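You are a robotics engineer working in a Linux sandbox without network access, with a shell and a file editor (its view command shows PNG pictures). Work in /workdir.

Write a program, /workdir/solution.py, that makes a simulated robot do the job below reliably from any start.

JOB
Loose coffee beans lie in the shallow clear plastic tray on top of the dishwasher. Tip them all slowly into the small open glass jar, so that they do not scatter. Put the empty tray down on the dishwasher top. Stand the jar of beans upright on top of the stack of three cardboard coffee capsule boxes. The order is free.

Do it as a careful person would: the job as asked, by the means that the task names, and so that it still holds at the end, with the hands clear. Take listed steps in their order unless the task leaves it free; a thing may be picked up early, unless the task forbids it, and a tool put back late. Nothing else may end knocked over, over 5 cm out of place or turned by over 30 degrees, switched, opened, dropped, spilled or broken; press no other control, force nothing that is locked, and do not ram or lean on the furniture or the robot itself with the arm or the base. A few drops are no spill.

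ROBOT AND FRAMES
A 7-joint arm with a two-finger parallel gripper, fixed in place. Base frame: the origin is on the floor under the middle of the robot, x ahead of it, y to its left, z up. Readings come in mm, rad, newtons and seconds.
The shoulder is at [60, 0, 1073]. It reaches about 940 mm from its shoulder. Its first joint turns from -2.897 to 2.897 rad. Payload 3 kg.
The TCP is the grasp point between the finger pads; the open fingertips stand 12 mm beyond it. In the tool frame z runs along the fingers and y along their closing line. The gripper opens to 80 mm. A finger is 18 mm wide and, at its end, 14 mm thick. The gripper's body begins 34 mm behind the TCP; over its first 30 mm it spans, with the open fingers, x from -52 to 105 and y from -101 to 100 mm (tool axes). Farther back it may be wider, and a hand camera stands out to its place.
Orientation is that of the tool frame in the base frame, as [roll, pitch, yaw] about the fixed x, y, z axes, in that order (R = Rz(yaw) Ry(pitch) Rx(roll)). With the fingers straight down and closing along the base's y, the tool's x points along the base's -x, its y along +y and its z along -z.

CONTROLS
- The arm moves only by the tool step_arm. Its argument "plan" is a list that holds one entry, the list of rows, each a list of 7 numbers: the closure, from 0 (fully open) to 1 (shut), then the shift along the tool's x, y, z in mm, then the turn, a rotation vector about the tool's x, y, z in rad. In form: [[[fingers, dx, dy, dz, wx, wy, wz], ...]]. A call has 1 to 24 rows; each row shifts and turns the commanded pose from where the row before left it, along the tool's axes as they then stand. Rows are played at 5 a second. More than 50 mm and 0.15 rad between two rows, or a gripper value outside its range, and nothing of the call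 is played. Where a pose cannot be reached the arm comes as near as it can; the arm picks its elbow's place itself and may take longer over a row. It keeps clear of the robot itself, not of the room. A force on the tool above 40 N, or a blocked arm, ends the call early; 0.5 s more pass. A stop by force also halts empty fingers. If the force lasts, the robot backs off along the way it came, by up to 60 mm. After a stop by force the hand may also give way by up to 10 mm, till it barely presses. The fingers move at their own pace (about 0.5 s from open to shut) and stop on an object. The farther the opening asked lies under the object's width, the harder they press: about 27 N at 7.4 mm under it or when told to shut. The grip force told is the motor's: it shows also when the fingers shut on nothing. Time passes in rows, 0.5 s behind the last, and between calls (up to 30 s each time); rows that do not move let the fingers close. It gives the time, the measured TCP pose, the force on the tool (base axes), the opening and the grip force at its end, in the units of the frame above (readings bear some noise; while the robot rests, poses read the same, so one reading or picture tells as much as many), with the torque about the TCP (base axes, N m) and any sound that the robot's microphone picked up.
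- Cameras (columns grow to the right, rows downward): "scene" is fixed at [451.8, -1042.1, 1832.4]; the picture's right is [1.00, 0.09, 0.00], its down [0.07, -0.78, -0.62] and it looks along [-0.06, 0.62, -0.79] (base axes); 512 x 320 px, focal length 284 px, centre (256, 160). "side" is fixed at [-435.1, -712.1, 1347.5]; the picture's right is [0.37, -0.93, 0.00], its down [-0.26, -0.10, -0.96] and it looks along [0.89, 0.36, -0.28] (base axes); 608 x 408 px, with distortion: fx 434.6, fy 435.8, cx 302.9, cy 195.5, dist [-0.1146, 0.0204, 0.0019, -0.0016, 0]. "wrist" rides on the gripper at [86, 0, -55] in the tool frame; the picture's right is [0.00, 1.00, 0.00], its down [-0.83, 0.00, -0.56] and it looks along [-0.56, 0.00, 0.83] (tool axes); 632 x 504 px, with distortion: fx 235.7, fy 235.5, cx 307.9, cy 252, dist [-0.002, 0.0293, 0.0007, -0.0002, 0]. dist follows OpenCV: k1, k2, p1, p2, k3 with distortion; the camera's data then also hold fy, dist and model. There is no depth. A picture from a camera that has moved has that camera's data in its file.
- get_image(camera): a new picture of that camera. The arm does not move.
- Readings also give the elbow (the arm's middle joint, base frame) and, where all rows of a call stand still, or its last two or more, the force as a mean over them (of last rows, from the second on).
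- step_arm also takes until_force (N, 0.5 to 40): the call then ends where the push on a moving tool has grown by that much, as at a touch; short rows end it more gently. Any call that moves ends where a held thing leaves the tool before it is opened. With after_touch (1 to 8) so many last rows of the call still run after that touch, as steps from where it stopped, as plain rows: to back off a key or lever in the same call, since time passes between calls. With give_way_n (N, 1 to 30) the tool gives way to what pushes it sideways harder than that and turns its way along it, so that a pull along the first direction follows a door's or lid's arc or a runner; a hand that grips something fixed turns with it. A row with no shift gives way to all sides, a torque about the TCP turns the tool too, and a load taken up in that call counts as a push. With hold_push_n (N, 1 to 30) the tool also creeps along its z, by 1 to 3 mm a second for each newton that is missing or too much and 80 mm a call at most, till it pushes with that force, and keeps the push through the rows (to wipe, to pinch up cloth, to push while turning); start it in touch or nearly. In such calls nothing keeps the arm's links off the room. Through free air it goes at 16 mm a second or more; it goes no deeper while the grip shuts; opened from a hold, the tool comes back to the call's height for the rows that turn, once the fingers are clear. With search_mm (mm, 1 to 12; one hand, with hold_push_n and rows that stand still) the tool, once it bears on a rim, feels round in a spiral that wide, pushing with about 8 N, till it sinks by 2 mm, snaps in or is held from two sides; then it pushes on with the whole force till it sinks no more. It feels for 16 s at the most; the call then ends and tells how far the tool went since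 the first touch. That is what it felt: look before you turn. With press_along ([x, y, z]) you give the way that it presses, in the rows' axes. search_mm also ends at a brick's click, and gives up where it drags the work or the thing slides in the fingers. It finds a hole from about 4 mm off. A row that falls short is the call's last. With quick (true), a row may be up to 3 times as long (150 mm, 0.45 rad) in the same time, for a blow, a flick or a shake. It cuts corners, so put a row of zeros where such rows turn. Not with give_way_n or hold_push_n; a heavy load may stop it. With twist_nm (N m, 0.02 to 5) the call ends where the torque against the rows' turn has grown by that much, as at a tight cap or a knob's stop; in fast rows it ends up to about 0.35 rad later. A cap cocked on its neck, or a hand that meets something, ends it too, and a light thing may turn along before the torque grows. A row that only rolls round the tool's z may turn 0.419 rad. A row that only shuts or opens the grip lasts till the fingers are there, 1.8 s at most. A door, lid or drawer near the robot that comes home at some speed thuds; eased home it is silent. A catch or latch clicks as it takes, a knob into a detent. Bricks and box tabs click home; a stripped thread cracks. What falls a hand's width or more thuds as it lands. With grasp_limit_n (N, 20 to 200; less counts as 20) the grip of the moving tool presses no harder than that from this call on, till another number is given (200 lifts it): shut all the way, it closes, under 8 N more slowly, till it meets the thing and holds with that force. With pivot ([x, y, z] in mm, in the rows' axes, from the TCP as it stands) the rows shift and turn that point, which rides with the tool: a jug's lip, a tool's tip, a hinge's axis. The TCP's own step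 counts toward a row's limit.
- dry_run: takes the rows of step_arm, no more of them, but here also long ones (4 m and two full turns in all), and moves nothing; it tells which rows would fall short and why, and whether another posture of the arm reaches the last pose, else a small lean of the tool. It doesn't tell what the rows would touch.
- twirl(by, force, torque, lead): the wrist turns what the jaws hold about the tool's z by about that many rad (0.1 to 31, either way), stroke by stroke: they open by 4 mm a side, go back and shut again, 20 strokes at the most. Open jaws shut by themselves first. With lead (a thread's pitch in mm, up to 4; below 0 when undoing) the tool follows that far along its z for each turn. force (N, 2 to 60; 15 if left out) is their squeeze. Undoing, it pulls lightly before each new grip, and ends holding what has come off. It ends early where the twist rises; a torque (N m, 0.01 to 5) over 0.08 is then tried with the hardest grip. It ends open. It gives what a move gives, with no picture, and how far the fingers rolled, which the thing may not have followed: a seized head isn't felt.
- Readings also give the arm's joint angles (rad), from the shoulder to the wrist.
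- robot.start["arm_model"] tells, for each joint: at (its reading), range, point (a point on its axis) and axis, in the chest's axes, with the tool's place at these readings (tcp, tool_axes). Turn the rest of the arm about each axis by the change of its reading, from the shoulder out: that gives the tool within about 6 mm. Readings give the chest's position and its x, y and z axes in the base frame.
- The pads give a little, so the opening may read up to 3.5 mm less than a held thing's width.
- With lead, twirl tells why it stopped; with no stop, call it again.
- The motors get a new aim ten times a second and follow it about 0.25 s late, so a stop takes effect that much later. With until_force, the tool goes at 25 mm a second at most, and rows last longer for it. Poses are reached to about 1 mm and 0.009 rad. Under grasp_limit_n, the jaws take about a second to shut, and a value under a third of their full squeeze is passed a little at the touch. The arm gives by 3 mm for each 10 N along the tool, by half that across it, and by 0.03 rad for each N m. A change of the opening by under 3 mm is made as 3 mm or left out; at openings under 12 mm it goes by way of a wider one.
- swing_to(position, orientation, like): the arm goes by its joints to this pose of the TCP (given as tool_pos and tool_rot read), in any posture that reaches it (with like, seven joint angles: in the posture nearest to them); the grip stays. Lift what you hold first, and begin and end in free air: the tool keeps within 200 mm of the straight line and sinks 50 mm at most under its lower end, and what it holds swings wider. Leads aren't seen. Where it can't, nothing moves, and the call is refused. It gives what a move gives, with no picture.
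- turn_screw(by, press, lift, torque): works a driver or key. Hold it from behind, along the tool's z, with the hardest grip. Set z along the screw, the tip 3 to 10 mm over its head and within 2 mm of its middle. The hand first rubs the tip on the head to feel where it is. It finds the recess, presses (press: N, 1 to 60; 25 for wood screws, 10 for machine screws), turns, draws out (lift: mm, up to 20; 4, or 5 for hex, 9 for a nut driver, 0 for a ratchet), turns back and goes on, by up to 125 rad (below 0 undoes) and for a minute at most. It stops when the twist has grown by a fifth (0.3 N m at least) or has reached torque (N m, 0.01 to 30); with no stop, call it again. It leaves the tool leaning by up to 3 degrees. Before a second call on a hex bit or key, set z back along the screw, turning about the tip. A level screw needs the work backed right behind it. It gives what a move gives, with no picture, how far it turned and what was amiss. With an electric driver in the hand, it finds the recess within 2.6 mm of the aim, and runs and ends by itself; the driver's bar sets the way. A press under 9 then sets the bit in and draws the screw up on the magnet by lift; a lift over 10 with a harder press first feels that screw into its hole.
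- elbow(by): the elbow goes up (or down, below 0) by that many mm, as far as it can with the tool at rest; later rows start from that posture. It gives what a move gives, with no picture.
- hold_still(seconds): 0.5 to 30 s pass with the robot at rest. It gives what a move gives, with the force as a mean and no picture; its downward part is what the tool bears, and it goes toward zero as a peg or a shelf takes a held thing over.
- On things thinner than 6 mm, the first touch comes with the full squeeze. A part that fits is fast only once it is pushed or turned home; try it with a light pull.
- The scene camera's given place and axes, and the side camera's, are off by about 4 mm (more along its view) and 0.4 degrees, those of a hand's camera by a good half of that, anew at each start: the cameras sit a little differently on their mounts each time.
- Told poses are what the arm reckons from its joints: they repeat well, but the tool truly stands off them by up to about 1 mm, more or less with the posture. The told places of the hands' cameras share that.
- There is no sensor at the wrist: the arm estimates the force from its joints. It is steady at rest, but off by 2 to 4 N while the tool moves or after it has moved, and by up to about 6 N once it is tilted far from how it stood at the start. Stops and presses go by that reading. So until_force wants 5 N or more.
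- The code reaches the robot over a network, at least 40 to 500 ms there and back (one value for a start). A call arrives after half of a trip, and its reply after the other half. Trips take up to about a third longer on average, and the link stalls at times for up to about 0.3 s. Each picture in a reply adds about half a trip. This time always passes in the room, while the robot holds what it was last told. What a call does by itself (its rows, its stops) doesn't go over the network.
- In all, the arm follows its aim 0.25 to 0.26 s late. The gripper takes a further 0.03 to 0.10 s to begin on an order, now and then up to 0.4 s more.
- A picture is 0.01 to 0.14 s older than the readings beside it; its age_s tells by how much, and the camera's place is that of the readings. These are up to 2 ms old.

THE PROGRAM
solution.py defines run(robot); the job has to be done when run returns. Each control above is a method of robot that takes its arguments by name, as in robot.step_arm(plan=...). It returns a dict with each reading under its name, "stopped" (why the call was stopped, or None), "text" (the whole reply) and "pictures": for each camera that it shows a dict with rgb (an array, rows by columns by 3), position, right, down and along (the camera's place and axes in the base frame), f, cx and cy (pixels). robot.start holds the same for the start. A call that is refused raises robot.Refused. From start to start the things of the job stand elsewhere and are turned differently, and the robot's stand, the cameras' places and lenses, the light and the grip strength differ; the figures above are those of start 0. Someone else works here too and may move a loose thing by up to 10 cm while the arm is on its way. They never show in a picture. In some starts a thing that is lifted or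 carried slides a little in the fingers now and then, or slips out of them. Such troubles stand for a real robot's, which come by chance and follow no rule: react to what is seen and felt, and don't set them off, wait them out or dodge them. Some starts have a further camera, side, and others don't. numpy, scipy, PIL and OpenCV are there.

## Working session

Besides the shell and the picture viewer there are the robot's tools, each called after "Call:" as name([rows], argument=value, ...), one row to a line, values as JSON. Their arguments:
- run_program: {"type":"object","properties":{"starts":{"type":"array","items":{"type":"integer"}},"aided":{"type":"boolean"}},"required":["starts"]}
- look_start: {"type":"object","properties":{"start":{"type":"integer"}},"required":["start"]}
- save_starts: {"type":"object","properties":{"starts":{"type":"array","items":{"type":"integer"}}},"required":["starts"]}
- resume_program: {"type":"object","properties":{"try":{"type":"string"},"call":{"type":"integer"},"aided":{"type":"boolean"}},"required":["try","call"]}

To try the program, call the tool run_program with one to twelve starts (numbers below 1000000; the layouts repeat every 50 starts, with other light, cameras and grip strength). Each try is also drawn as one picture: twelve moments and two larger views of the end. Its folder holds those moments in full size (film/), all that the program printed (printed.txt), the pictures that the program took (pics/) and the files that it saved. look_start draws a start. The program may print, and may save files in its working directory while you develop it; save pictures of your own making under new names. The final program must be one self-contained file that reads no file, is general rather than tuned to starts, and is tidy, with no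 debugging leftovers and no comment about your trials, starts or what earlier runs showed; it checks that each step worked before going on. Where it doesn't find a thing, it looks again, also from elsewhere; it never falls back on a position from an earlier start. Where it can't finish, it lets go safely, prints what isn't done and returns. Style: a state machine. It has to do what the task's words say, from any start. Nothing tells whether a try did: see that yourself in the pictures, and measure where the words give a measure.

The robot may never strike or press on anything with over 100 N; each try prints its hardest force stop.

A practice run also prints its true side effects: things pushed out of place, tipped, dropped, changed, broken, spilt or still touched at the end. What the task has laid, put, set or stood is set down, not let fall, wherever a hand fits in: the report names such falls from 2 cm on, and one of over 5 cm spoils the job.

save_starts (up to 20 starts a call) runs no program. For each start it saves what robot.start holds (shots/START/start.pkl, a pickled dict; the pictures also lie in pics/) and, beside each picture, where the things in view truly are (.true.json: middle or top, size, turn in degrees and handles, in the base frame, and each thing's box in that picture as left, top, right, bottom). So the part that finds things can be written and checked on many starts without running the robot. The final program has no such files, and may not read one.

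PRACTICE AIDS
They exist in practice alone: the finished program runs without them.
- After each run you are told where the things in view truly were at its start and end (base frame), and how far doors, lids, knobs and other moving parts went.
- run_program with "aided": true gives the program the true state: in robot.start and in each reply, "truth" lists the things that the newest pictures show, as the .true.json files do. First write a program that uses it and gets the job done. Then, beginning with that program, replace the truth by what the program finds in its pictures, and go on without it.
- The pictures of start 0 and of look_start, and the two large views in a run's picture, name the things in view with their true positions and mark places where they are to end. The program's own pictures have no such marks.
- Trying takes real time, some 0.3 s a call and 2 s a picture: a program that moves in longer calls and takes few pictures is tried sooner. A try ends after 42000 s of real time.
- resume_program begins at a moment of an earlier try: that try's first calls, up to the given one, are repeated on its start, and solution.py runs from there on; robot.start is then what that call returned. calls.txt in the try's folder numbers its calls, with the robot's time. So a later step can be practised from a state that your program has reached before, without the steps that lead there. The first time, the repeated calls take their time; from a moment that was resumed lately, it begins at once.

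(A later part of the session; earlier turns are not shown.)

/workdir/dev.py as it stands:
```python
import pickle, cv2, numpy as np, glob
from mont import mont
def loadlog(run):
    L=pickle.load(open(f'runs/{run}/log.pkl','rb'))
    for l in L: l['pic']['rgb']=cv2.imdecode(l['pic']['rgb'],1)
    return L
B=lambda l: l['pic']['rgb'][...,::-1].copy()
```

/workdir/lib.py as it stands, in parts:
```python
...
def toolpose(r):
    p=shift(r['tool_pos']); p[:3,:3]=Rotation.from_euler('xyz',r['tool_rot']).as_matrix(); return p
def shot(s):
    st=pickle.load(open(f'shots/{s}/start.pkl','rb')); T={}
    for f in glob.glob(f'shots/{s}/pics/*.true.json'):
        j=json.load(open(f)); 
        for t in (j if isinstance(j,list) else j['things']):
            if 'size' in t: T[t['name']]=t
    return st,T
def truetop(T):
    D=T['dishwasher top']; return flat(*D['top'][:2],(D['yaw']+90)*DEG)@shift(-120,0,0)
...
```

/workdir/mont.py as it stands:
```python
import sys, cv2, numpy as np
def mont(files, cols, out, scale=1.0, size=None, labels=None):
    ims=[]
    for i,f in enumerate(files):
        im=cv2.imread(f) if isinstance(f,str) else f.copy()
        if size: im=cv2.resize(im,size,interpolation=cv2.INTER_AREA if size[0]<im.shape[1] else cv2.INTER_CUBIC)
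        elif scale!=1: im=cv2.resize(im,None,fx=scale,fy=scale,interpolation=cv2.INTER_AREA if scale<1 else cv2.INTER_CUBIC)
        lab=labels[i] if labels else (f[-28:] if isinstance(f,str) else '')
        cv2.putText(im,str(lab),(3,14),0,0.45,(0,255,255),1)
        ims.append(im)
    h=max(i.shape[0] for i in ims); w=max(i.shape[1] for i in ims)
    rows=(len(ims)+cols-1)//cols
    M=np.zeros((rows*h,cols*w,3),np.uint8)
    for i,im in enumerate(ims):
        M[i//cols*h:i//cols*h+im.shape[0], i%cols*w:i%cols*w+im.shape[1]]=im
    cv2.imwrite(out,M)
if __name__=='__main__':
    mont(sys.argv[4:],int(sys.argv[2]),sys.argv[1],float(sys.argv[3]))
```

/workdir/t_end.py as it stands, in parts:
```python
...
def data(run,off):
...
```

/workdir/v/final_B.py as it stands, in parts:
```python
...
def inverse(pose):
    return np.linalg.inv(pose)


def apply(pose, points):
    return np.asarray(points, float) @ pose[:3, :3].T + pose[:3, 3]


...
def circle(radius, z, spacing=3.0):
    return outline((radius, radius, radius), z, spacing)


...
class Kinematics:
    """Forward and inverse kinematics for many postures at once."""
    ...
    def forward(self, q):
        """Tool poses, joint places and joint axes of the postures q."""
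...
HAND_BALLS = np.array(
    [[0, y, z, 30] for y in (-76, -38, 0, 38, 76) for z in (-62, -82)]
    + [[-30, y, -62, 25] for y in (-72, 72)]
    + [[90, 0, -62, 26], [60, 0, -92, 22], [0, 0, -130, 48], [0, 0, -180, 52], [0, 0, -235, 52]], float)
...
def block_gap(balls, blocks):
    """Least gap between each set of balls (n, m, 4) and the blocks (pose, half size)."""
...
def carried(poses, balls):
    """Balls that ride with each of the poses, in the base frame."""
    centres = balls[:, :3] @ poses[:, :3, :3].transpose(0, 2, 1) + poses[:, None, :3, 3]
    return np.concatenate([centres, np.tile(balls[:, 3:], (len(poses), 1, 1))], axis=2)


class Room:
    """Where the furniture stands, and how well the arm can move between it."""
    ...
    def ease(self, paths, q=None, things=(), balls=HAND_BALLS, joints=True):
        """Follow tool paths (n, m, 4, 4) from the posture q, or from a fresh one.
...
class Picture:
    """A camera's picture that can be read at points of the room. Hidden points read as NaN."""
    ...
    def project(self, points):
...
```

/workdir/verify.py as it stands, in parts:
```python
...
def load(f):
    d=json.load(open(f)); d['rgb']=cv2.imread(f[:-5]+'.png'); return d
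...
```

Call:
run_program(starts=[301,302,303,304,305,306,307,308,309,310])

```text
start 301: the program ran to its end; ended at 203 s after 109 calls; force stops 0; side effects: none; picture: runs/031_start301/film.png
truly, at the start (base frame, mm): food box middle [322.0, -738.0, 880.0], turned 63.0 degrees; yoghurt jar middle [412.0, -331.0, 885.0], turned -60.0 degrees; dishwasher top top [335.0, -590.0, 850.0], turned -90.0 degrees; sealed box of medium roast capsules middle [738.0, -367.0, 1072.0], turned -90.0 degrees
truly, at the end (base frame, mm): food box middle [323.0, -540.0, 880.0], turned 30.0 degrees; yoghurt jar middle [721.0, -367.0, 1152.0], turned -60.0 degrees; dishwasher top top [335.0, -590.0, 850.0], turned -90.0 degrees; sealed box of medium roast capsules middle [738.0, -368.0, 1072.0], turned -90.0 degrees; kettle switch middle [502.0, -707.0, 888.0], turned to 0.0 degrees (shut 0.0, open 14.0); capsule lid middle [550.0, -592.0, 1099.0], turned to -0.0 degrees (shut 0.0, open 85.0); kettle lid middle [572.0, -786.0, 1074.0], turned to -0.0 degrees (shut 0.0, open 82.0); glass kettle middle [551.0, -761.0, 973.0], turned 132.0 degrees; coffee machine middle [619.0, -601.0, 973.0], turned -97.0 degrees; kettle base middle [575.0, -788.0, 861.0], turned 132.0 degrees; coffee machine power button middle [665.0, -576.0, 1098.0], slid to -0.0 (shut 0.0, open 3.0); dishwasher programme dial middle [206.0, -368.0, 790.0], turned to 0.0 degrees (shut 0.0, open 120.0); water tank lid middle [734.0, -616.0, 1093.0], turned -90.0 degrees; coffee machine water tank middle [734.0, -616.0, 977.0], turned -90.0 degrees
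truly, parts that move: capsule lid turns from 0 (shut) to 85 (open) degrees: -0 at the start, -0 to -0 on the way, -0 at the end; coffee machine power button slides from 0 (shut) to 3 (open) mm: -0 at the start, -0 to -0 on the way, -0 at the end; kettle lid turns from 0 (shut) to 82 (open) degrees: -0 at the start, -0 to -0 on the way, -0 at the end; kettle switch turns from 0 (shut) to 14 (open) degrees: 0 at the start, 0 to 0 on the way, 0 at the end; coffee machine espresso button slides from 0 (shut) to 3 (open) mm: -0 at the start, -0 to -0 on the way, -0 at the end; coffee machine lungo button slides from 0 (shut) to 3 (open) mm: -0 at the start, -0 to -0 on the way, -0 at the end; dishwasher programme dial turns from 0 (shut) to 120 (open) degrees: 0 at the start, 0 to 0 on the way, 0 at the end; dishwasher door turns from 0 (shut) to 88 (open) degrees: 0 at the start, 0 to 0 on the way, 0 at the end

start 302: the program ran to its end; ended at 284 s after 160 calls; force stops 0; side effects: none; picture: runs/031_start302/film.png
truly, at the start (base frame, mm): food box middle [298.0, -683.0, 880.0], turned -153.0 degrees; yoghurt jar middle [440.0, -346.0, 885.0], turned -120.0 degrees; dishwasher top top [335.0, -540.0, 850.0], turned -90.0 degrees; sealed box of medium roast capsules middle [738.0, -317.0, 1072.0], turned -90.0 degrees; capsule lid middle [550.0, -542.0, 1099.0], turned to -0.0 degrees (shut 0.0, open 85.0)
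truly, at the end (base frame, mm): food box middle [320.0, -641.0, 880.0], turned -119.0 degrees; yoghurt jar middle [721.0, -317.0, 1152.0], turned -118.0 degrees; dishwasher top top [335.0, -540.0, 850.0], turned -90.0 degrees; sealed box of medium roast capsules middle [739.0, -317.0, 1072.0], turned -90.0 degrees; kettle switch middle [502.0, -657.0, 888.0], turned to 0.0 degrees (shut 0.0, open 14.0); capsule lid middle [550.0, -542.0, 1099.0], turned to -0.0 degrees (shut 0.0, open 85.0); kettle lid middle [573.0, -736.0, 1074.0], turned to -0.0 degrees (shut 0.0, open 82.0); glass kettle middle [551.0, -711.0, 973.0], turned 132.0 degrees; coffee machine middle [619.0, -551.0, 973.0], turned -97.0 degrees; kettle base middle [575.0, -738.0, 861.0], turned 132.0 degrees; dishwasher start button middle [213.0, -368.0, 792.0], slid to -0.0 (shut 0.0, open 3.0); dishwasher programme dial middle [206.0, -318.0, 790.0], turned to 0.0 degrees (shut 0.0, open 120.0); water tank lid middle [734.0, -565.0, 1093.0], turned -90.0 degrees; coffee machine water tank middle [734.0, -565.0, 977.0], turned -90.0 degrees; dishwasher power button middle [213.0, -268.0, 792.0], slid to -0.0 (shut 0.0, open 3.0)
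truly, parts that move: capsule lid turns from 0 (shut) to 85 (open) degrees: -0 at the start, -0 to -0 on the way, -0 at the end; coffee machine power button slides from 0 (shut) to 3 (open) mm: -0 at the start, -0 to -0 on the way, -0 at the end; coffee machine espresso button slides from 0 (shut) to 3 (open) mm: -0 at the start, -0 to -0 on the way, -0 at the end; kettle lid turns from 0 (shut) to 82 (open) degrees: -0 at the start, -0 to -0 on the way, -0 at the end; kettle switch turns from 0 (shut) to 14 (open) degrees: 0 at the start, 0 to 0 on the way, 0 at the end; dishwasher start button slides from 0 (shut) to 3 (open) mm: -0 at the start, -0 to -0 on the way, -0 at the end; dishwasher programme dial turns from 0 (shut) to 120 (open) degrees: 0 at the start, 0 to 0 on the way, 0 at the end; dishwasher power button slides from 0 (shut) to 3 (open) mm: -0 at the start, -0 to -0 on the way, -0 at the end

start 303: the program ran to its end; ended at 235 s after 128 calls; force stops 0; side effects: none; picture: runs/031_start303/film.png
truly, at the start (base frame, mm): food box middle [334.0, -673.0, 880.0], turned -164.0 degrees; yoghurt jar middle [426.0, -409.0, 885.0], turned -6.0 degrees; dishwasher top top [385.0, -590.0, 850.0], turned -90.0 degrees; sealed box of medium roast capsules middle [788.0, -367.0, 1072.0], turned -90.0 degrees
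truly, at the end (base frame, mm): food box middle [369.0, -620.0, 880.0], turned -120.0 degrees; yoghurt jar middle [770.0, -368.0, 1152.0], turned 55.0 degrees; dishwasher top top [385.0, -590.0, 850.0], turned -90.0 degrees; sealed box of medium roast capsules middle [789.0, -367.0, 1072.0], turned -90.0 degrees; kettle switch middle [552.0, -707.0, 888.0], turned to 0.0 degrees (shut 0.0, open 14.0); capsule lid middle [600.0, -592.0, 1099.0], turned to -0.0 degrees (shut 0.0, open 85.0); kettle lid middle [623.0, -786.0, 1074.0], turned to -0.0 degrees (shut 0.0, open 82.0); glass kettle middle [601.0, -761.0, 973.0], turned 132.0 degrees; coffee machine middle [669.0, -601.0, 973.0], turned -97.0 degrees; kettle base middle [625.0, -788.0, 861.0], turned 132.0 degrees; coffee machine lungo button middle [707.0, -637.0, 1098.0], slid to -0.0 (shut 0.0, open 3.0); dishwasher start button middle [263.0, -418.0, 792.0], slid to -0.0 (shut 0.0, open 3.0); coffee machine espresso button middle [711.0, -606.0, 1098.0], slid to -0.0 (shut 0.0, open 3.0); coffee machine power button middle [715.0, -575.0, 1098.0], slid to -0.0 (shut 0.0, open 3.0); dishwasher programme dial middle [256.0, -368.0, 790.0], turned to 0.0 degrees (shut 0.0, open 120.0); water tank lid middle [784.0, -615.0, 1093.0], turned -90.0 degrees
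truly, parts that move: capsule lid turns from 0 (shut) to 85 (open) degrees: -0 at the start, -0 to -0 on the way, -0 at the end; coffee machine power button slides from 0 (shut) to 3 (open) mm: -0 at the start, -0 to -0 on the way, -0 at the end; coffee machine espresso button slides from 0 (shut) to 3 (open) mm: -0 at the start, -0 to -0 on the way, -0 at the end; coffee machine lungo button slides from 0 (shut) to 3 (open) mm: -0 at the start, -0 to -0 on the way, -0 at the end; kettle lid turns from 0 (shut) to 82 (open) degrees: -0 at the start, -0 to -0 on the way, -0 at the end; kettle switch turns from 0 (shut) to 14 (open) degrees: 0 at the start, 0 to 0 on the way, 0 at the end; dishwasher start button slides from 0 (shut) to 3 (open) mm: -0 at the start, -0 to -0 on the way, -0 at the end; dishwasher programme dial turns from 0 (shut) to 120 (open) degrees: 0 at the start, 0 to 0 on the way, 0 at the end
fetch_tray: the tray slid in the fingers

start 304: the program ran to its end; ended at 181 s after 112 calls; force stops 0; side effects: none; picture: runs/031_start304/film.png
truly, at the start (base frame, mm): food box middle [358.0, -694.0, 880.0], turned -124.0 degrees; yoghurt jar middle [343.0, -419.0, 885.0], turned -109.0 degrees; dishwasher top top [385.0, -540.0, 850.0], turned -90.0 degrees; sealed box of medium roast capsules middle [788.0, -317.0, 1072.0], turned -90.0 degrees; capsule lid middle [600.0, -542.0, 1099.0], turned to -0.0 degrees (shut 0.0, open 85.0)
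truly, at the end (base frame, mm): food box middle [370.0, -639.0, 880.0], turned -120.0 degrees; yoghurt jar middle [769.0, -318.0, 1152.0], turned -78.0 degrees; dishwasher top top [385.0, -540.0, 850.0], turned -90.0 degrees; sealed box of medium roast capsules middle [789.0, -317.0, 1072.0], turned -90.0 degrees; kettle switch middle [552.0, -657.0, 888.0], turned to 0.0 degrees (shut 0.0, open 14.0); capsule lid middle [600.0, -542.0, 1099.0], turned to -0.0 degrees (shut 0.0, open 85.0); kettle lid middle [623.0, -736.0, 1074.0], turned to -0.0 degrees (shut 0.0, open 82.0); glass kettle middle [601.0, -711.0, 973.0], turned 132.0 degrees; coffee machine middle [669.0, -551.0, 973.0], turned -97.0 degrees; kettle base middle [625.0, -738.0, 861.0], turned 132.0 degrees; coffee machine lungo button middle [707.0, -587.0, 1098.0], slid to -0.0 (shut 0.0, open 3.0); coffee machine espresso button middle [711.0, -556.0, 1098.0], slid to -0.0 (shut 0.0, open 3.0); coffee machine power button middle [715.0, -525.0, 1098.0], slid to -0.0 (shut 0.0, open 3.0); dishwasher start button middle [263.0, -368.0, 792.0], slid to -0.0 (shut 0.0, open 3.0); dishwasher programme dial middle [256.0, -318.0, 790.0], turned to 0.0 degrees (shut 0.0, open 120.0); water tank lid middle [784.0, -565.0, 1093.0], turned -90.0 degrees
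truly, parts that move: capsule lid turns from 0 (shut) to 85 (open) degrees: -0 at the start, -0 to -0 on the way, -0 at the end; coffee machine power button slides from 0 (shut) to 3 (open) mm: -0 at the start, -0 to -0 on the way, -0 at the end; coffee machine espresso button slides from 0 (shut) to 3 (open) mm: -0 at the start, -0 to -0 on the way, -0 at the end; coffee machine lungo button slides from 0 (shut) to 3 (open) mm: -0 at the start, -0 to -0 on the way, -0 at the end; kettle lid turns from 0 (shut) to 82 (open) degrees: -0 at the start, -0 to -0 on the way, -0 at the end; kettle switch turns from 0 (shut) to 14 (open) degrees: 0 at the start, 0 to 0 on the way, 0 at the end; dishwasher start button slides from 0 (shut) to 3 (open) mm: -0 at the start, -0 to -0 on the way, -0 at the end; dishwasher programme dial turns from 0 (shut) to 120 (open) degrees: 0 at the start, 0 to 0 on the way, 0 at the end

start 305: the program ran to its end; ended at 229 s after 129 calls; force stops 0; side effects: none; picture: runs/031_start305/film.png
truly, at the start (base frame, mm): food box middle [281.0, -736.0, 880.0], turned -135.0 degrees; yoghurt jar middle [427.0, -305.0, 885.0], turned -154.0 degrees; dishwasher top top [335.0, -540.0, 850.0], turned -90.0 degrees; sealed box of medium roast capsules middle [738.0, -317.0, 1072.0], turned -90.0 degrees
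truly, at the end (base frame, mm): food box middle [317.0, -494.0, 880.0], turned -59.0 degrees; yoghurt jar middle [720.0, -317.0, 1152.0], turned -145.0 degrees; dishwasher top top [335.0, -540.0, 850.0], turned -90.0 degrees; sealed box of medium roast capsules middle [739.0, -317.0, 1072.0], turned -90.0 degrees; kettle switch middle [502.0, -657.0, 888.0], turned to 0.0 degrees (shut 0.0, open 14.0); kettle lid middle [572.0, -736.0, 1074.0], turned to -0.0 degrees (shut 0.0, open 82.0); glass kettle middle [551.0, -711.0, 973.0], turned 132.0 degrees; capsule lid middle [550.0, -542.0, 1099.0], turned to -0.0 degrees (shut 0.0, open 85.0); kettle base middle [575.0, -738.0, 861.0], turned 132.0 degrees; coffee machine middle [619.0, -551.0, 973.0], turned -97.0 degrees; dishwasher programme dial middle [206.0, -318.0, 790.0], turned to 0.0 degrees (shut 0.0, open 120.0)
truly, parts that move: capsule lid turns from 0 (shut) to 85 (open) degrees: -0 at the start, -0 to -0 on the way, -0 at the end; coffee machine espresso button slides from 0 (shut) to 3 (open) mm: -0 at the start, -0 to -0 on the way, -0 at the end; coffee machine lungo button slides from 0 (shut) to 3 (open) mm: -0 at the start, -0 to -0 on the way, -0 at the end; coffee machine power button slides from 0 (shut) to 3 (open) mm: -0 at the start, -0 to -0 on the way, -0 at the end; kettle lid turns from 0 (shut) to 82 (open) degrees: -0 at the start, -0 to -0 on the way, -0 at the end; kettle switch turns from 0 (shut) to 14 (open) degrees: 0 at the start, 0 to 0 on the way, 0 at the end; dishwasher programme dial turns from 0 (shut) to 120 (open) degrees: 0 at the start, 0 to 0 on the way, 0 at the end; dishwasher door turns from 0 (shut) to 88 (open) degrees: 0 at the start, 0 to 0 on the way, 0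 at the end
stack_jar: the jar slid in the fingers

start 306: the program ran to its end; ended at 207 s after 123 calls; force stops 0; side effects: none; picture: runs/031_start306/film.png
truly, at the start (base frame, mm): food box middle [271.0, -671.0, 880.0], turned -125.0 degrees; yoghurt jar middle [195.0, -532.0, 885.0], turned -97.0 degrees; dishwasher top top [285.0, -540.0, 850.0], turned -90.0 degrees; sealed box of medium roast capsules middle [688.0, -317.0, 1072.0], turned -90.0 degrees; capsule lid middle [500.0, -542.0, 1099.0], turned to -0.0 degrees (shut 0.0, open 85.0)
truly, at the end (base frame, mm): food box middle [292.0, -710.0, 880.0], turned -149.0 degrees; yoghurt jar middle [670.0, -317.0, 1152.0], turned -97.0 degrees; dishwasher top top [285.0, -540.0, 850.0], turned -90.0 degrees; sealed box of medium roast capsules middle [688.0, -317.0, 1072.0], turned -90.0 degrees; kettle switch middle [452.0, -657.0, 888.0], turned to 0.0 degrees (shut 0.0, open 14.0); capsule lid middle [500.0, -542.0, 1099.0], turned to -0.0 degrees (shut 0.0, open 85.0); kettle lid middle [523.0, -736.0, 1074.0], turned to -0.0 degrees (shut 0.0, open 82.0); glass kettle middle [501.0, -711.0, 973.0], turned 132.0 degrees; coffee machine middle [569.0, -551.0, 973.0], turned -97.0 degrees; kettle base middle [525.0, -738.0, 861.0], turned 132.0 degrees; coffee machine lungo button middle [607.0, -587.0, 1098.0], slid to -0.0 (shut 0.0, open 3.0); coffee machine espresso button middle [611.0, -556.0, 1098.0], slid to -0.0 (shut 0.0, open 3.0); coffee machine power button middle [615.0, -525.0, 1098.0], slid to -0.0 (shut 0.0, open 3.0); dishwasher programme dial middle [156.0, -318.0, 790.0], turned to 0.0 degrees (shut 0.0, open 120.0); water tank lid middle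 [684.0, -565.0, 1093.0], turned -90.0 degrees; coffee machine water tank middle [684.0, -565.0, 977.0], turned -90.0 degrees
truly, parts that move: capsule lid turns from 0 (shut) to 85 (open) degrees: -0 at the start, -0 to -0 on the way, -0 at the end; coffee machine power button slides from 0 (shut) to 3 (open) mm: -0 at the start, -0 to -0 on the way, -0 at the end; coffee machine espresso button slides from 0 (shut) to 3 (open) mm: -0 at the start, -0 to -0 on the way, -0 at the end; coffee machine lungo button slides from 0 (shut) to 3 (open) mm: -0 at the start, -0 to -0 on the way, -0 at the end; kettle lid turns from 0 (shut) to 82 (open) degrees: -0 at the start, -0 to -0 on the way, -0 at the end; kettle switch turns from 0 (shut) to 14 (open) degrees: 0 at the start, 0 to 0 on the way, 0 at the end; dishwasher programme dial turns from 0 (shut) to 120 (open) degrees: 0 at the start, 0 to 0 on the way, 0 at the end; dishwasher door turns from 0 (shut) to 88 (open) degrees: 0 at the start, 0 to 0 on the way, 0 at the end
not done: the beans are not all in the jar

start 307: the program ran to its end; ended at 230 s after 111 calls; force stops 0; side effects: none; picture: runs/031_start307/film.png
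truly, at the start (base frame, mm): food box middle [218.0, -592.0, 880.0], turned 115.0 degrees; yoghurt jar middle [319.0, -225.0, 885.0], turned -131.0 degrees; dishwasher top top [285.0, -490.0, 850.0], turned -90.0 degrees; sealed box of medium roast capsules middle [688.0, -267.0, 1072.0], turned -90.0 degrees; capsule lid middle [500.0, -492.0, 1099.0], turned to -0.0 degrees (shut 0.0, open 85.0); coffee machine power button middle [615.0, -475.0, 1098.0], slid to -0.0 (shut 0.0, open 3.0); coffee machine espresso button middle [611.0, -506.0, 1098.0], slid to -0.0 (shut 0.0, open 3.0); coffee machine lungo button middle [607.0, -537.0, 1098.0], slid to -0.0 (shut 0.0, open 3.0)
truly, at the end (base frame, mm): food box middle [270.0, -442.0, 880.0], turned -120.0 degrees; yoghurt jar middle [671.0, -269.0, 1152.0], turned -130.0 degrees; dishwasher top top [285.0, -490.0, 850.0], turned -90.0 degrees; sealed box of medium roast capsules middle [688.0, -267.0, 1072.0], turned -90.0 degrees; kettle switch middle [452.0, -607.0, 888.0], turned to 0.0 degrees (shut 0.0, open 14.0); capsule lid middle [500.0, -492.0, 1099.0], turned to -0.0 degrees (shut 0.0, open 85.0); kettle lid middle [523.0, -686.0, 1074.0], turned to -0.0 degrees (shut 0.0, open 82.0); glass kettle middle [501.0, -661.0, 973.0], turned 132.0 degrees; coffee machine middle [569.0, -501.0, 973.0], turned -97.0 degrees; kettle base middle [525.0, -688.0, 861.0], turned 132.0 degrees; dishwasher start button middle [163.0, -318.0, 792.0], slid to -0.0 (shut 0.0, open 3.0); dishwasher programme dial middle [156.0, -268.0, 790.0], turned to 0.0 degrees (shut 0.0, open 120.0); water tank lid middle [684.0, -515.0, 1093.0], turned -90.0 degrees; coffee machine water tank middle [684.0, -515.0, 977.0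], turned -90.0 degrees; dishwasher power button middle [163.0, -218.0, 792.0], slid to -0.0 (shut 0.0, open 3.0)
truly, parts that move: capsule lid turns from 0 (shut) to 85 (open) degrees: -0 at the start, -0 to -0 on the way, -0 at the end; coffee machine power button slides from 0 (shut) to 3 (open) mm: -0 at the start, -0 to -0 on the way, -0 at the end; coffee machine espresso button slides from 0 (shut) to 3 (open) mm: -0 at the start, -0 to -0 on the way, -0 at the end; coffee machine lungo button slides from 0 (shut) to 3 (open) mm: -0 at the start, -0 to -0 on the way, -0 at the end; kettle lid turns from 0 (shut) to 82 (open) degrees: -0 at the start, -0 to -0 on the way, -0 at the end; kettle switch turns from 0 (shut) to 14 (open) degrees: 0 at the start, 0 to 0 on the way, 0 at the end; dishwasher start button slides from 0 (shut) to 3 (open) mm: -0 at the start, -0 to -0 on the way, -0 at the end; dishwasher programme dial turns from 0 (shut) to 120 (open) degrees: 0 at the start, 0 to 0 on the way, 0 at the end

start 308: the program ran to its end; ended at 261 s after 133 calls; force stops 0; side effects: coffee machine lid was changed; picture: runs/031_start308/film.png
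truly, at the start (base frame, mm): food box middle [237.0, -745.0, 880.0], turned -108.0 degrees; yoghurt jar middle [312.0, -395.0, 885.0], turned -59.0 degrees; dishwasher top top [285.0, -540.0, 850.0], turned -90.0 degrees; sealed box of medium roast capsules middle [688.0, -317.0, 1072.0], turned -90.0 degrees; coffee machine plug middle [795.0, -299.0, 1121.0], turned -90.0 degrees; tap spout middle [652.0, 225.0, 1122.0], turned to 0.0 degrees (shut 0.0, open 60.0); sealed box of mild roast capsules middle [688.0, -319.0, 983.0], turned -89.0 degrees; dishwasher plug middle [795.0, -374.0, 1121.0], turned -90.0 degrees
truly, at the end (base frame, mm): food box middle [267.0, -641.0, 880.0], turned -121.0 degrees; yoghurt jar middle [670.0, -319.0, 1152.0], turned -59.0 degrees; dishwasher top top [285.0, -540.0, 850.0], turned -90.0 degrees; sealed box of medium roast capsules middle [688.0, -318.0, 1072.0], turned -90.0 degrees; kettle switch middle [452.0, -657.0, 888.0], turned to 0.0 degrees (shut 0.0, open 14.0); capsule lid middle [510.0, -545.0, 1114.0], turned to 11.9 degrees (shut 0.0, open 85.0); kettle lid middle [523.0, -736.0, 1074.0], turned to -0.0 degrees (shut 0.0, open 82.0); glass kettle middle [501.0, -711.0, 973.0], turned 132.0 degrees; kettle base middle [525.0, -738.0, 861.0], turned 132.0 degrees; coffee machine middle [578.0, -553.0, 973.0], turned -97.0 degrees; coffee machine power button middle [624.0, -527.0, 1098.0], slid to -0.0 (shut 0.0, open 3.0); dishwasher programme dial middle [156.0, -318.0, 790.0], turned to 0.0 degrees (shut 0.0, open 120.0); water tank lid middle [693.0, -566.0, 1093.0], turned -89.0 degrees; coffee machine water tank middle [693.0, -566.0, 977.0], turned -89.0 degrees
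truly, parts that move: tap spout turns from 0 (shut) to 60 (open) degrees: 0 at the start, 0 to 0 on the way, 0 at the end; capsule lid turns from 0 (shut) to 85 (open) degrees: -0 at the start, -0 to 11.9 on the way, 11.9 at the end; coffee machine espresso button slides from 0 (shut) to 3 (open) mm: -0 at the start, -0 to -0 on the way, -0 at the end; coffee machine power button slides from 0 (shut) to 3 (open) mm: -0 at the start, -0 to -0 on the way, -0 at the end; coffee machine lungo button slides from 0 (shut) to 3 (open) mm: -0 at the start, -0 to -0 on the way, -0 at the end; kettle lid turns from 0 (shut) to 82 (open) degrees: -0 at the start, -0 to -0 on the way, -0 at the end; kettle switch turns from 0 (shut) to 14 (open) degrees: 0 at the start, 0 to 0 on the way, 0 at the end; dishwasher programme dial turns from 0 (shut) to 120 (open) degrees: 0 at the start, 0 to 0 on the way, 0 at the end
fetch_tray: the arm was stopped while carrying the tray

start 309: the program ran to its end; ended at 213 s after 105 calls; force stops 0; side effects: none; picture: runs/031_start309/film.png
truly, at the start (base frame, mm): food box middle [292.0, -573.0, 880.0], turned -66.0 degrees; yoghurt jar middle [328.0, -424.0, 885.0], turned -114.0 degrees; dishwasher top top [335.0, -540.0, 850.0], turned -90.0 degrees; sealed box of medium roast capsules middle [738.0, -317.0, 1072.0], turned -90.0 degrees
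truly, at the end (base frame, mm): food box middle [318.0, -642.0, 880.0], turned -150.0 degrees; yoghurt jar middle [719.0, -317.0, 1152.0], turned -111.0 degrees; dishwasher top top [335.0, -540.0, 850.0], turned -90.0 degrees; sealed box of medium roast capsules middle [739.0, -317.0, 1072.0], turned -90.0 degrees; kettle switch middle [502.0, -657.0, 888.0], turned to 0.0 degrees (shut 0.0, open 14.0); capsule lid middle [550.0, -542.0, 1099.0], turned to -0.0 degrees (shut 0.0, open 85.0); kettle lid middle [572.0, -736.0, 1074.0], turned to -0.0 degrees (shut 0.0, open 82.0); glass kettle middle [551.0, -711.0, 973.0], turned 132.0 degrees; coffee machine middle [619.0, -551.0, 973.0], turned -97.0 degrees; kettle base middle [575.0, -738.0, 861.0], turned 132.0 degrees; coffee machine lungo button middle [657.0, -587.0, 1098.0], slid to -0.0 (shut 0.0, open 3.0); coffee machine espresso button middle [661.0, -556.0, 1098.0], slid to -0.0 (shut 0.0, open 3.0); coffee machine power button middle [665.0, -526.0, 1098.0], slid to -0.0 (shut 0.0, open 3.0); dishwasher programme dial middle [206.0, -318.0, 790.0], turned to 0.0 degrees (shut 0.0, open 120.0); water tank lid middle [734.0, -566.0, 1093.0], turned -90.0 degrees; coffee machine water tank middle [734.0, -566.0, 977.0], turned -90.0 degrees
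truly, parts that move: capsule lid turns from 0 (shut) to 85 (open) degrees: -0 at the start, -0 to -0 on the way, -0 at the end; coffee machine power button slides from 0 (shut) to 3 (open) mm: -0 at the start, -0 to -0 on the way, -0 at the end; coffee machine espresso button slides from 0 (shut) to 3 (open) mm: -0 at the start, -0 to -0 on the way, -0 at the end; coffee machine lungo button slides from 0 (shut) to 3 (open) mm: -0 at the start, -0 to -0 on the way, -0 at the end; kettle lid turns from 0 (shut) to 82 (open) degrees: -0 at the start, -0 to -0 on the way, -0 at the end; kettle switch turns from 0 (shut) to 14 (open) degrees: 0 at the start, 0 to 0 on the way, 0 at the end; dishwasher programme dial turns from 0 (shut) to 120 (open) degrees: 0 at the start, 0 to 0 on the way, 0 at the end; dishwasher door turns from 0 (shut) to 88 (open) degrees: 0 at the start, 0 to 0 on the way, 0 at the end

start 310: the program ran to its end; ended at 221 s after 137 calls; force stops 0; side effects: none; picture: runs/031_start310/film.png
truly, at the start (base frame, mm): food box middle [299.0, -674.0, 880.0], turned -135.0 degrees; yoghurt jar middle [283.0, -520.0, 885.0], turned -119.0 degrees; dishwasher top top [335.0, -490.0, 850.0], turned -90.0 degrees; sealed box of medium roast capsules middle [738.0, -267.0, 1072.0], turned -90.0 degrees
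truly, at the end (base frame, mm): food box middle [318.0, -661.0, 880.0], turned -149.0 degrees; yoghurt jar middle [721.0, -268.0, 1152.0], turned -88.0 degrees; dishwasher top top [335.0, -490.0, 850.0], turned -90.0 degrees; sealed box of medium roast capsules middle [738.0, -267.0, 1072.0], turned -90.0 degrees; kettle switch middle [502.0, -607.0, 888.0], turned to 0.0 degrees (shut 0.0, open 14.0); capsule lid middle [550.0, -492.0, 1099.0], turned to -0.0 degrees (shut 0.0, open 85.0); kettle lid middle [573.0, -686.0, 1074.0], turned to -0.0 degrees (shut 0.0, open 82.0); glass kettle middle [551.0, -661.0, 973.0], turned 132.0 degrees; coffee machine middle [619.0, -501.0, 973.0], turned -97.0 degrees; kettle base middle [575.0, -688.0, 861.0], turned 132.0 degrees; coffee machine lungo button middle [657.0, -537.0, 1098.0], slid to -0.0 (shut 0.0, open 3.0); coffee machine espresso button middle [661.0, -506.0, 1098.0], slid to -0.0 (shut 0.0, open 3.0); coffee machine power button middle [665.0, -475.0, 1098.0], slid to -0.0 (shut 0.0, open 3.0); dishwasher programme dial middle [206.0, -268.0, 790.0], turned to 0.0 degrees (shut 0.0, open 120.0); water tank lid middle [734.0, -515.0, 1093.0], turned -90.0 degrees; coffee machine water tank middle [734.0, -515.0, 977.0], turned -90.0 degrees
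truly, parts that move: capsule lid turns from 0 (shut) to 85 (open) degrees: -0 at the start, -0 to -0 on the way, -0 at the end; coffee machine espresso button slides from 0 (shut) to 3 (open) mm: -0 at the start, -0 to -0 on the way, -0 at the end; coffee machine power button slides from 0 (shut) to 3 (open) mm: -0 at the start, -0 to -0 on the way, -0 at the end; coffee machine lungo button slides from 0 (shut) to 3 (open) mm: -0 at the start, -0 to -0 on the way, -0 at the end; kettle lid turns from 0 (shut) to 82 (open) degrees: -0 at the start, -0 to -0 on the way, -0 at the end; kettle switch turns from 0 (shut) to 14 (open) degrees: 0 at the start, 0 to 0 on the way, 0 at the end; dishwasher programme dial turns from 0 (shut) to 120 (open) degrees: 0 at the start, 0 to 0 on the way, 0 at the end; dishwasher door turns from 0 (shut) to 88 (open) degrees: 0 at the start, 0 to 0 on the way, 0 at the end
```

```bash
cd /workdir && python3 verify.py v/ver1.png 031_start30{1,2,3,4,5,6}; python3 verify.py v/ver2.png 031_start30{7,8,9} 031_start310;  cat runs/031_start308/calls.txt | sed -n 1,70p | awk '{printf "%s %s %s; ", $1,$2,$4}'
```

```text
1 0.6 get_image; 2 1.1 get_image; 3 1.6 get_image; 4 7.0 step_arm; 5 7.3 get_image; 6 10.9 step_arm; 7 11.2 get_image; 8 14.2 step_arm; 9 14.5 get_image; 10 19.9 step_arm; 11 20.3 get_image; 12 30.9 step_arm; 13 31.9 step_arm; 14 32.2 get_image; 15 39.3 step_arm; 16 40.7 step_arm; 17 41.0 get_image; 18 42.7 step_arm; 19 43.0 get_image; 20 44.0 dry_run; 21 47.3 step_arm; 22 47.7 get_image; 23 50.2 step_arm; 24 51.6 step_arm; 25 52.0 get_image; 26 55.5 step_arm; 27 55.8 get_image; 28 58.7 step_arm; 29 59.0 get_image; 30 61.9 step_arm; 31 62.2 get_image; 32 67.8 step_arm; 33 68.1 get_image; 34 70.4 step_arm; 35 72.3 step_arm; 36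 72.6 get_image; 37 75.5 step_arm; 38 76.6 step_arm; 39 78.3 swing_to; 40 79.3 step_arm; 41 79.7 get_image; 42 84.9 step_arm; 43 85.2 get_image; 44 92.1 step_arm; 45 96.3 step_arm; 46 96.6 get_image; 47 98.2 step_arm; 48 98.5 get_image; 49 99.4 dry_run; 50 102.9 step_arm; 51 103.2 get_image; 52 105.8 step_arm; 53 107.2 step_arm; 54 107.5 get_image; 55 110.8 step_arm; 56 111.1 get_image; 57 114.2 step_arm; 58 114.6 get_image; 59 117.9 step_arm; 60 118.2 get_image; 61 121.8 step_arm; 62 122.1 get_image; 63 125.6 step_arm; 64 126.0 get_image; 65 129.1 step_arm; 66 129.4 get_image; 67 133.2 step_arm; 68 133.5 get_image; 69 138.9 step_arm; 70 139.2 get_image; 
```

View /workdir/v/ver1.png

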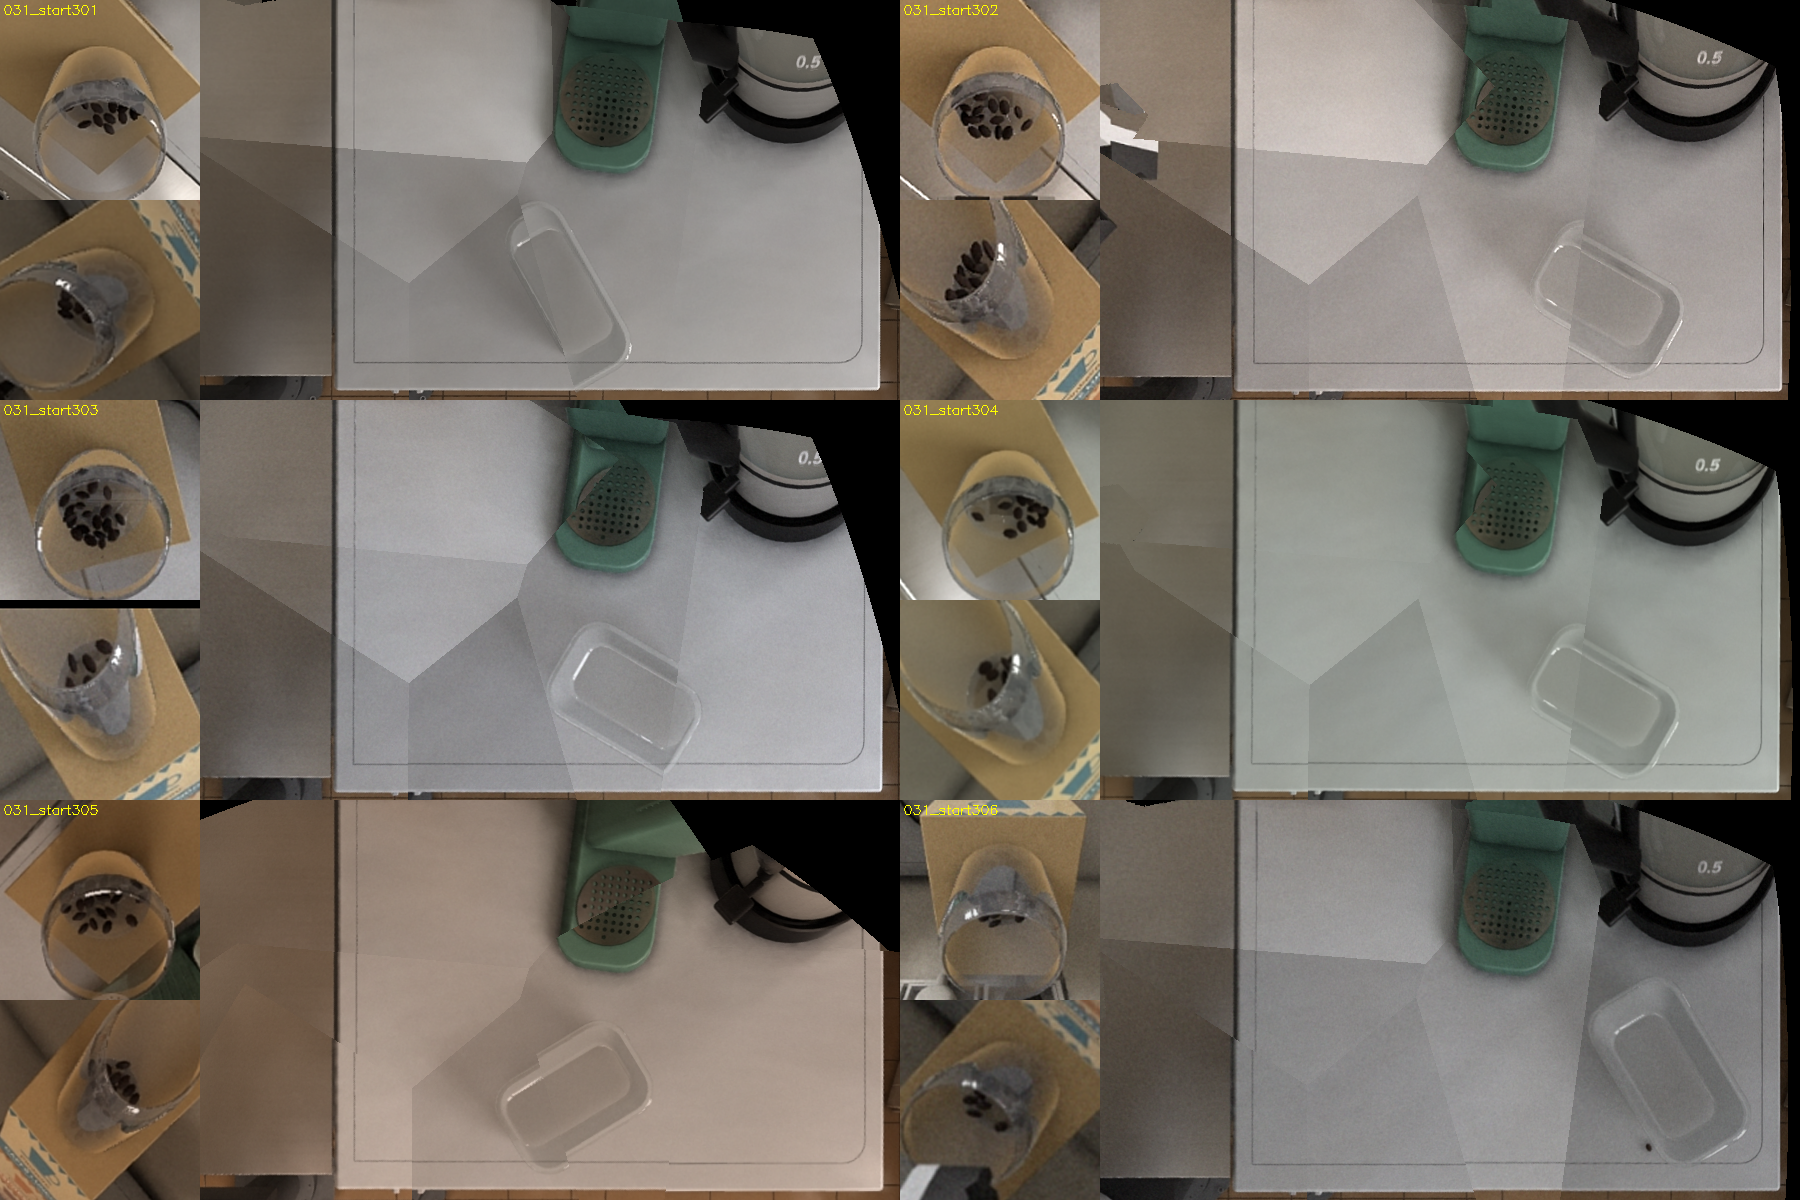

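View /workdir/runs/031_start308/film.png

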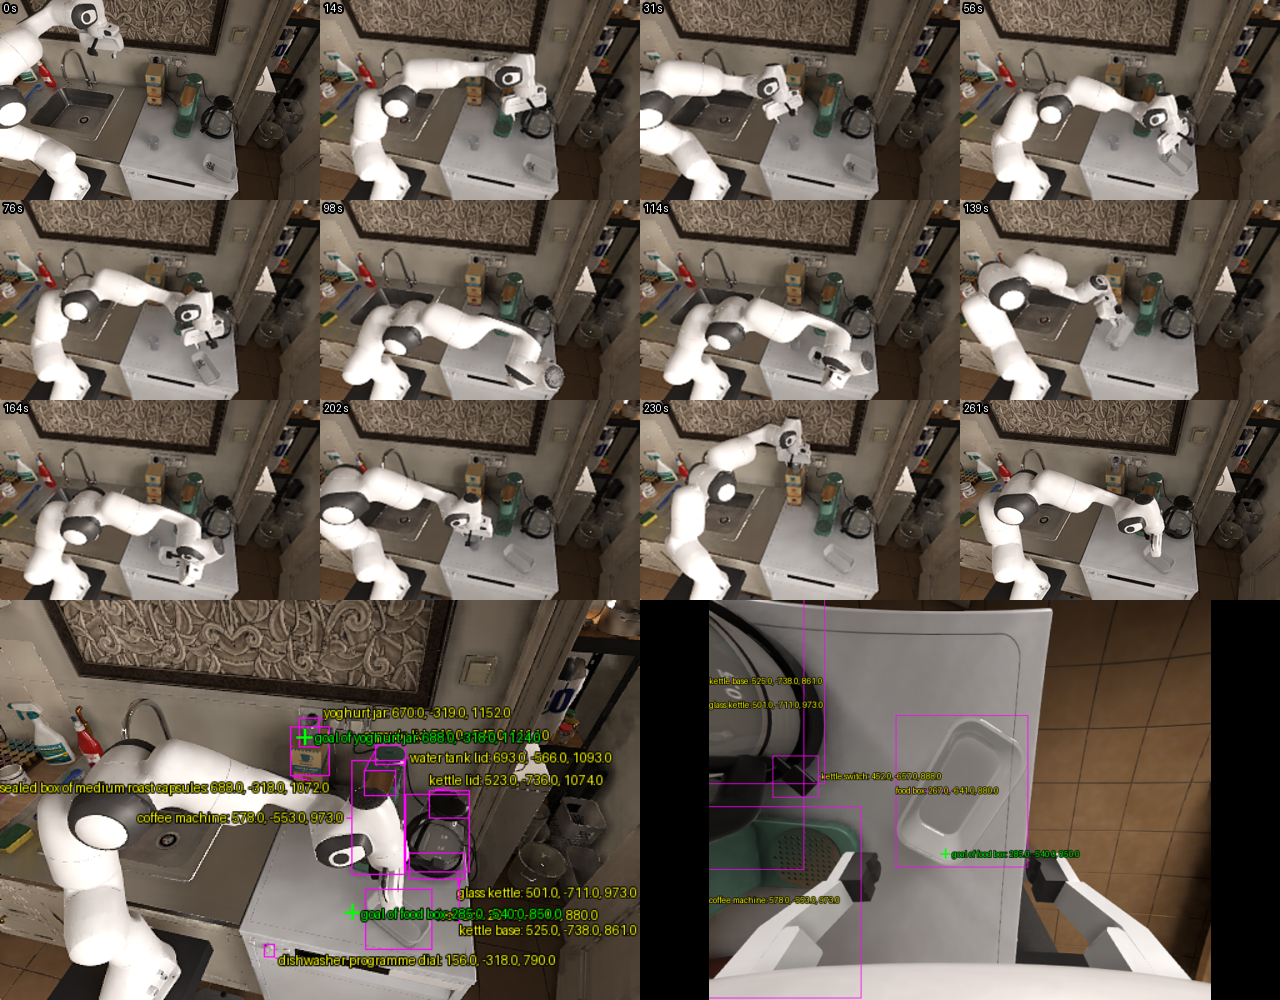

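```bash
cd /workdir && cat > solution.py <<'E'
import pickle
def run(robot):
    r=dict(robot.start); print(r['text'][:900])
    pics={c:robot.get_image(camera=c)['pictures'][c] for c in ('scene','side','wrist')}
    pickle.dump((r,pics),open('state.pkl','wb'))
E
python3 - <<'E'
from lib import *
st,T=shot(8); k=Kinematics(st); print(k.at); print(k.points); print(k.axes); print(k.tcp); print(T['coffee machine'] if 'coffee machine' in T else T.keys())
E
```

```text
[-0.36 -0.54 -0.09  2.02 -0.05  1.65 -0.45]
[[  60.     -0.11 1073.1 ]
 [  60.     -0.11 1073.1 ]
 [ -90.79   57.42 1344.8 ]
 [ -27.49   25.21 1386.7 ]
 [ 309.17 -140.56 1502.7 ]
 [ 309.17 -140.56 1502.7 ]
 [ 388.76 -179.08 1396.1 ]]
[[ 0.    0.    1.  ]
 [ 0.36  0.93  0.  ]
 [-0.48  0.18  0.86]
 [ 0.43  0.9   0.05]
 [ 0.9  -0.43  0.09]
 [ 0.43  0.9  -0.  ]
 [ 0.   -0.   -1.  ]]
[ 389.06 -179.48 1296.1 ]
dict_keys(['food box', 'yoghurt jar', 'dishwasher top', 'sealed box of medium roast capsules'])
```

Call:
resume_program(try="031_start308", call=30)

```text
start 308: the program ran to its end; ended at 64 s after 3 calls; force stops 0; side effects: food box is still touched; picture: runs/032_start308/film.png
truly, at the start (base frame, mm): food box middle [237.0, -745.0, 880.0], turned -108.0 degrees; yoghurt jar middle [312.0, -395.0, 885.0], turned -59.0 degrees; dishwasher top top [285.0, -540.0, 850.0], turned -90.0 degrees; sealed box of medium roast capsules middle [688.0, -317.0, 1072.0], turned -90.0 degrees; coffee machine plug middle [795.0, -299.0, 1121.0], turned -90.0 degrees; tap spout middle [652.0, 225.0, 1122.0], turned to 0.0 degrees (shut 0.0, open 60.0); sealed box of mild roast capsules middle [688.0, -319.0, 983.0], turned -89.0 degrees; dishwasher plug middle [795.0, -374.0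, 1121.0], turned -90.0 degrees
truly, at the end (base frame, mm): food box middle [219.0, -679.0, 949.0], turned -143.0 degrees; yoghurt jar middle [312.0, -395.0, 885.0], turned -59.0 degrees; dishwasher top top [285.0, -540.0, 850.0], turned -90.0 degrees; sealed box of medium roast capsules middle [688.0, -317.0, 1072.0], turned -90.0 degrees; kettle switch middle [452.0, -657.0, 888.0], turned to 0.0 degrees (shut 0.0, open 14.0); glass kettle middle [501.0, -711.0, 973.0], turned 132.0 degrees; kettle lid middle [523.0, -736.0, 1074.0], turned to -0.0 degrees (shut 0.0, open 82.0); kettle base middle [525.0, -738.0, 861.0], turned 132.0 degrees; capsule lid middle [508.0, -545.0, 1099.0], turned to -0.0 degrees (shut 0.0, open 85.0); coffee machine middle [577.0, -553.0, 973.0], turned -97.0 degrees; dishwasher programme dial middle [156.0, -318.0, 790.0], turned to 0.0 degrees (shut 0.0, open 120.0); kettle cord middle [691.0, -737.0, 875.0]; coffee machine water tank middle [692.0, -566.0, 977.0], turned -89.0 degrees
truly, parts that move: tap spout turns from 0 (shut) to 60 (open) degrees: 0 at the start, 0 to 0 on the way, 0 at the end; capsule lid turns from 0 (shut) to 85 (open) degrees: -0 at the start, -0 to -0 on the way, -0 at the end; coffee machine espresso button slides from 0 (shut) to 3 (open) mm: -0 at the start, -0 to -0 on the way, -0 at the end; coffee machine power button slides from 0 (shut) to 3 (open) mm: -0 at the start, -0 to -0 on the way, -0 at the end; coffee machine lungo button slides from 0 (shut) to 3 (open) mm: -0 at the start, -0 to -0 on the way, -0 at the end; kettle lid turns from 0 (shut) to 82 (open) degrees: -0 at the start, -0 to -0 on the way, -0 at the end; kettle switch turns from 0 (shut) to 14 (open) degrees: 0 at the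 start, 0 to 0 on the way, 0 at the end; dishwasher programme dial turns from 0 (shut) to 120 (open) degrees: 0 at the start, 0 to 0 on the way, 0 at the end
time_s: 61.9
tool_pos: [260.7, -696.4, 969.2]
tool_rot: [3.026, -0.522, -2.444]
contact_force: [2.0, -1.7, -0.1]
torque: [0.28, 0.01, -0.29]
finger_gap: 7.5
grip_force: 19.8
joint angles: [-0.796, 0.695, -0.504, 1.48, -0.26, 0.998, -1.717]
elbow: [212.1, -211.9, 1270.0]
joints allow a turn about the tool's z of: [4.363, -2.094]
the forearm leant on something, up to 31 N
chest position: [0.0, 0.1, 1073.0]
chest axes: [[1.0, 0.0002, 0.0002], [-0.0002, 1.0, -0.0001], [-0.0002, 0.0001, 1.0]]
hardest press of base, trunk or arm so far: 31 N
stops so far: 2
stopped in row 6: the arm was blocked; the commanded pose is now the measured one
```

```bash
cd /workdir && cp v/final_B.py solution.py; cat > t_arm.py <<'E'
from lib import *
def model(kin,q):
    poses,places,axes=kin.forward(np.array([q])); share=np.linspace(0,1,6)[:,None]
    fore=np.c_[places[0,3]*(1-share)+places[0,4]*share,np.full(6,68.)]
    return np.r_[fore,carried(poses,HAND_BALLS[-3:])[0]],places[0],axes[0]
def over(data,balls,places,axes,k=3,r=110):
    p=Picture(data); im=cv2.resize(data['rgb'][...,::-1].copy(),None,fx=k,fy=k,interpolation=cv2.INTER_CUBIC)
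    px=lambda P:tuple(int(v) for v in (p.project(np.array(P))+.5)*k)
    for b in balls:
        d=apply(inverse(p.pose),b[:3])[2]; cv2.circle(im,px(b[:3]),int(b[3]*p.focus[0]/d*k),(0,0,255),1)
    cv2.arrowedLine(im,px(places[5]),px(places[5]+120*axes[5]),(0,255,0),2)
    u,v=px(places[5]); d=apply(inverse(p.pose),places[5])[2]; R=int(330*p.focus[0]/d*k)
    M=np.float32([[300/R,0,300-u*300/R],[0,300/R,300-v*300/R]]); return cv2.warpAffine(im,M,(600,600))
if __name__=='__main__':
    r,pics=pickle.load(open('runs/032_start308/state.pkl','rb')); st,T=shot(8); kin=Kinematics(st); room=Room(kin,truetop(T))
    b,pl,ax=model(kin,r['joint angles']); print(apply(inverse(room.top),pl),ax[5]); print(room.ease([[toolpose(r)]],np.array(r['joint angles']))[0], block_gap(b[:,None],room.appliances))
    ims=[over(pics[c],b,pl,ax) for c in ('scene','side')]
    for s in (0,3,5,7,11,12,14,20,22):
        st,T=shot(s); kin=Kinematics(st); b,pl,ax=model(kin,st['joint angles'])
        for c in ('scene','side'):
            if c in st['pictures']:
                p=Picture(st['pictures'][c]); u,v=p.project(pl[5])
                if 30<v and 30<u<480 and len(ims)<6: ims.append(over(st['pictures'][c],b,pl,ax))
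    mont(ims,3,'v/arm.png')
E
python3 t_arm.py
```

```text
[[-105.    539.89  223.1 ]
 [-105.    539.89  223.1 ]
 [  36.53  395.24  465.82]
 [  46.84  327.77  419.55]
 [ 146.26  -32.63  299.09]
 [ 146.26  -32.63  299.09]
 [ 140.69 -133.83  204.7 ]] [ 0.74  0.43 -0.51]
[1.44] [316.85 244.49 175.98 115.72  74.43  46.89  59.65  36.12  36.93]
```

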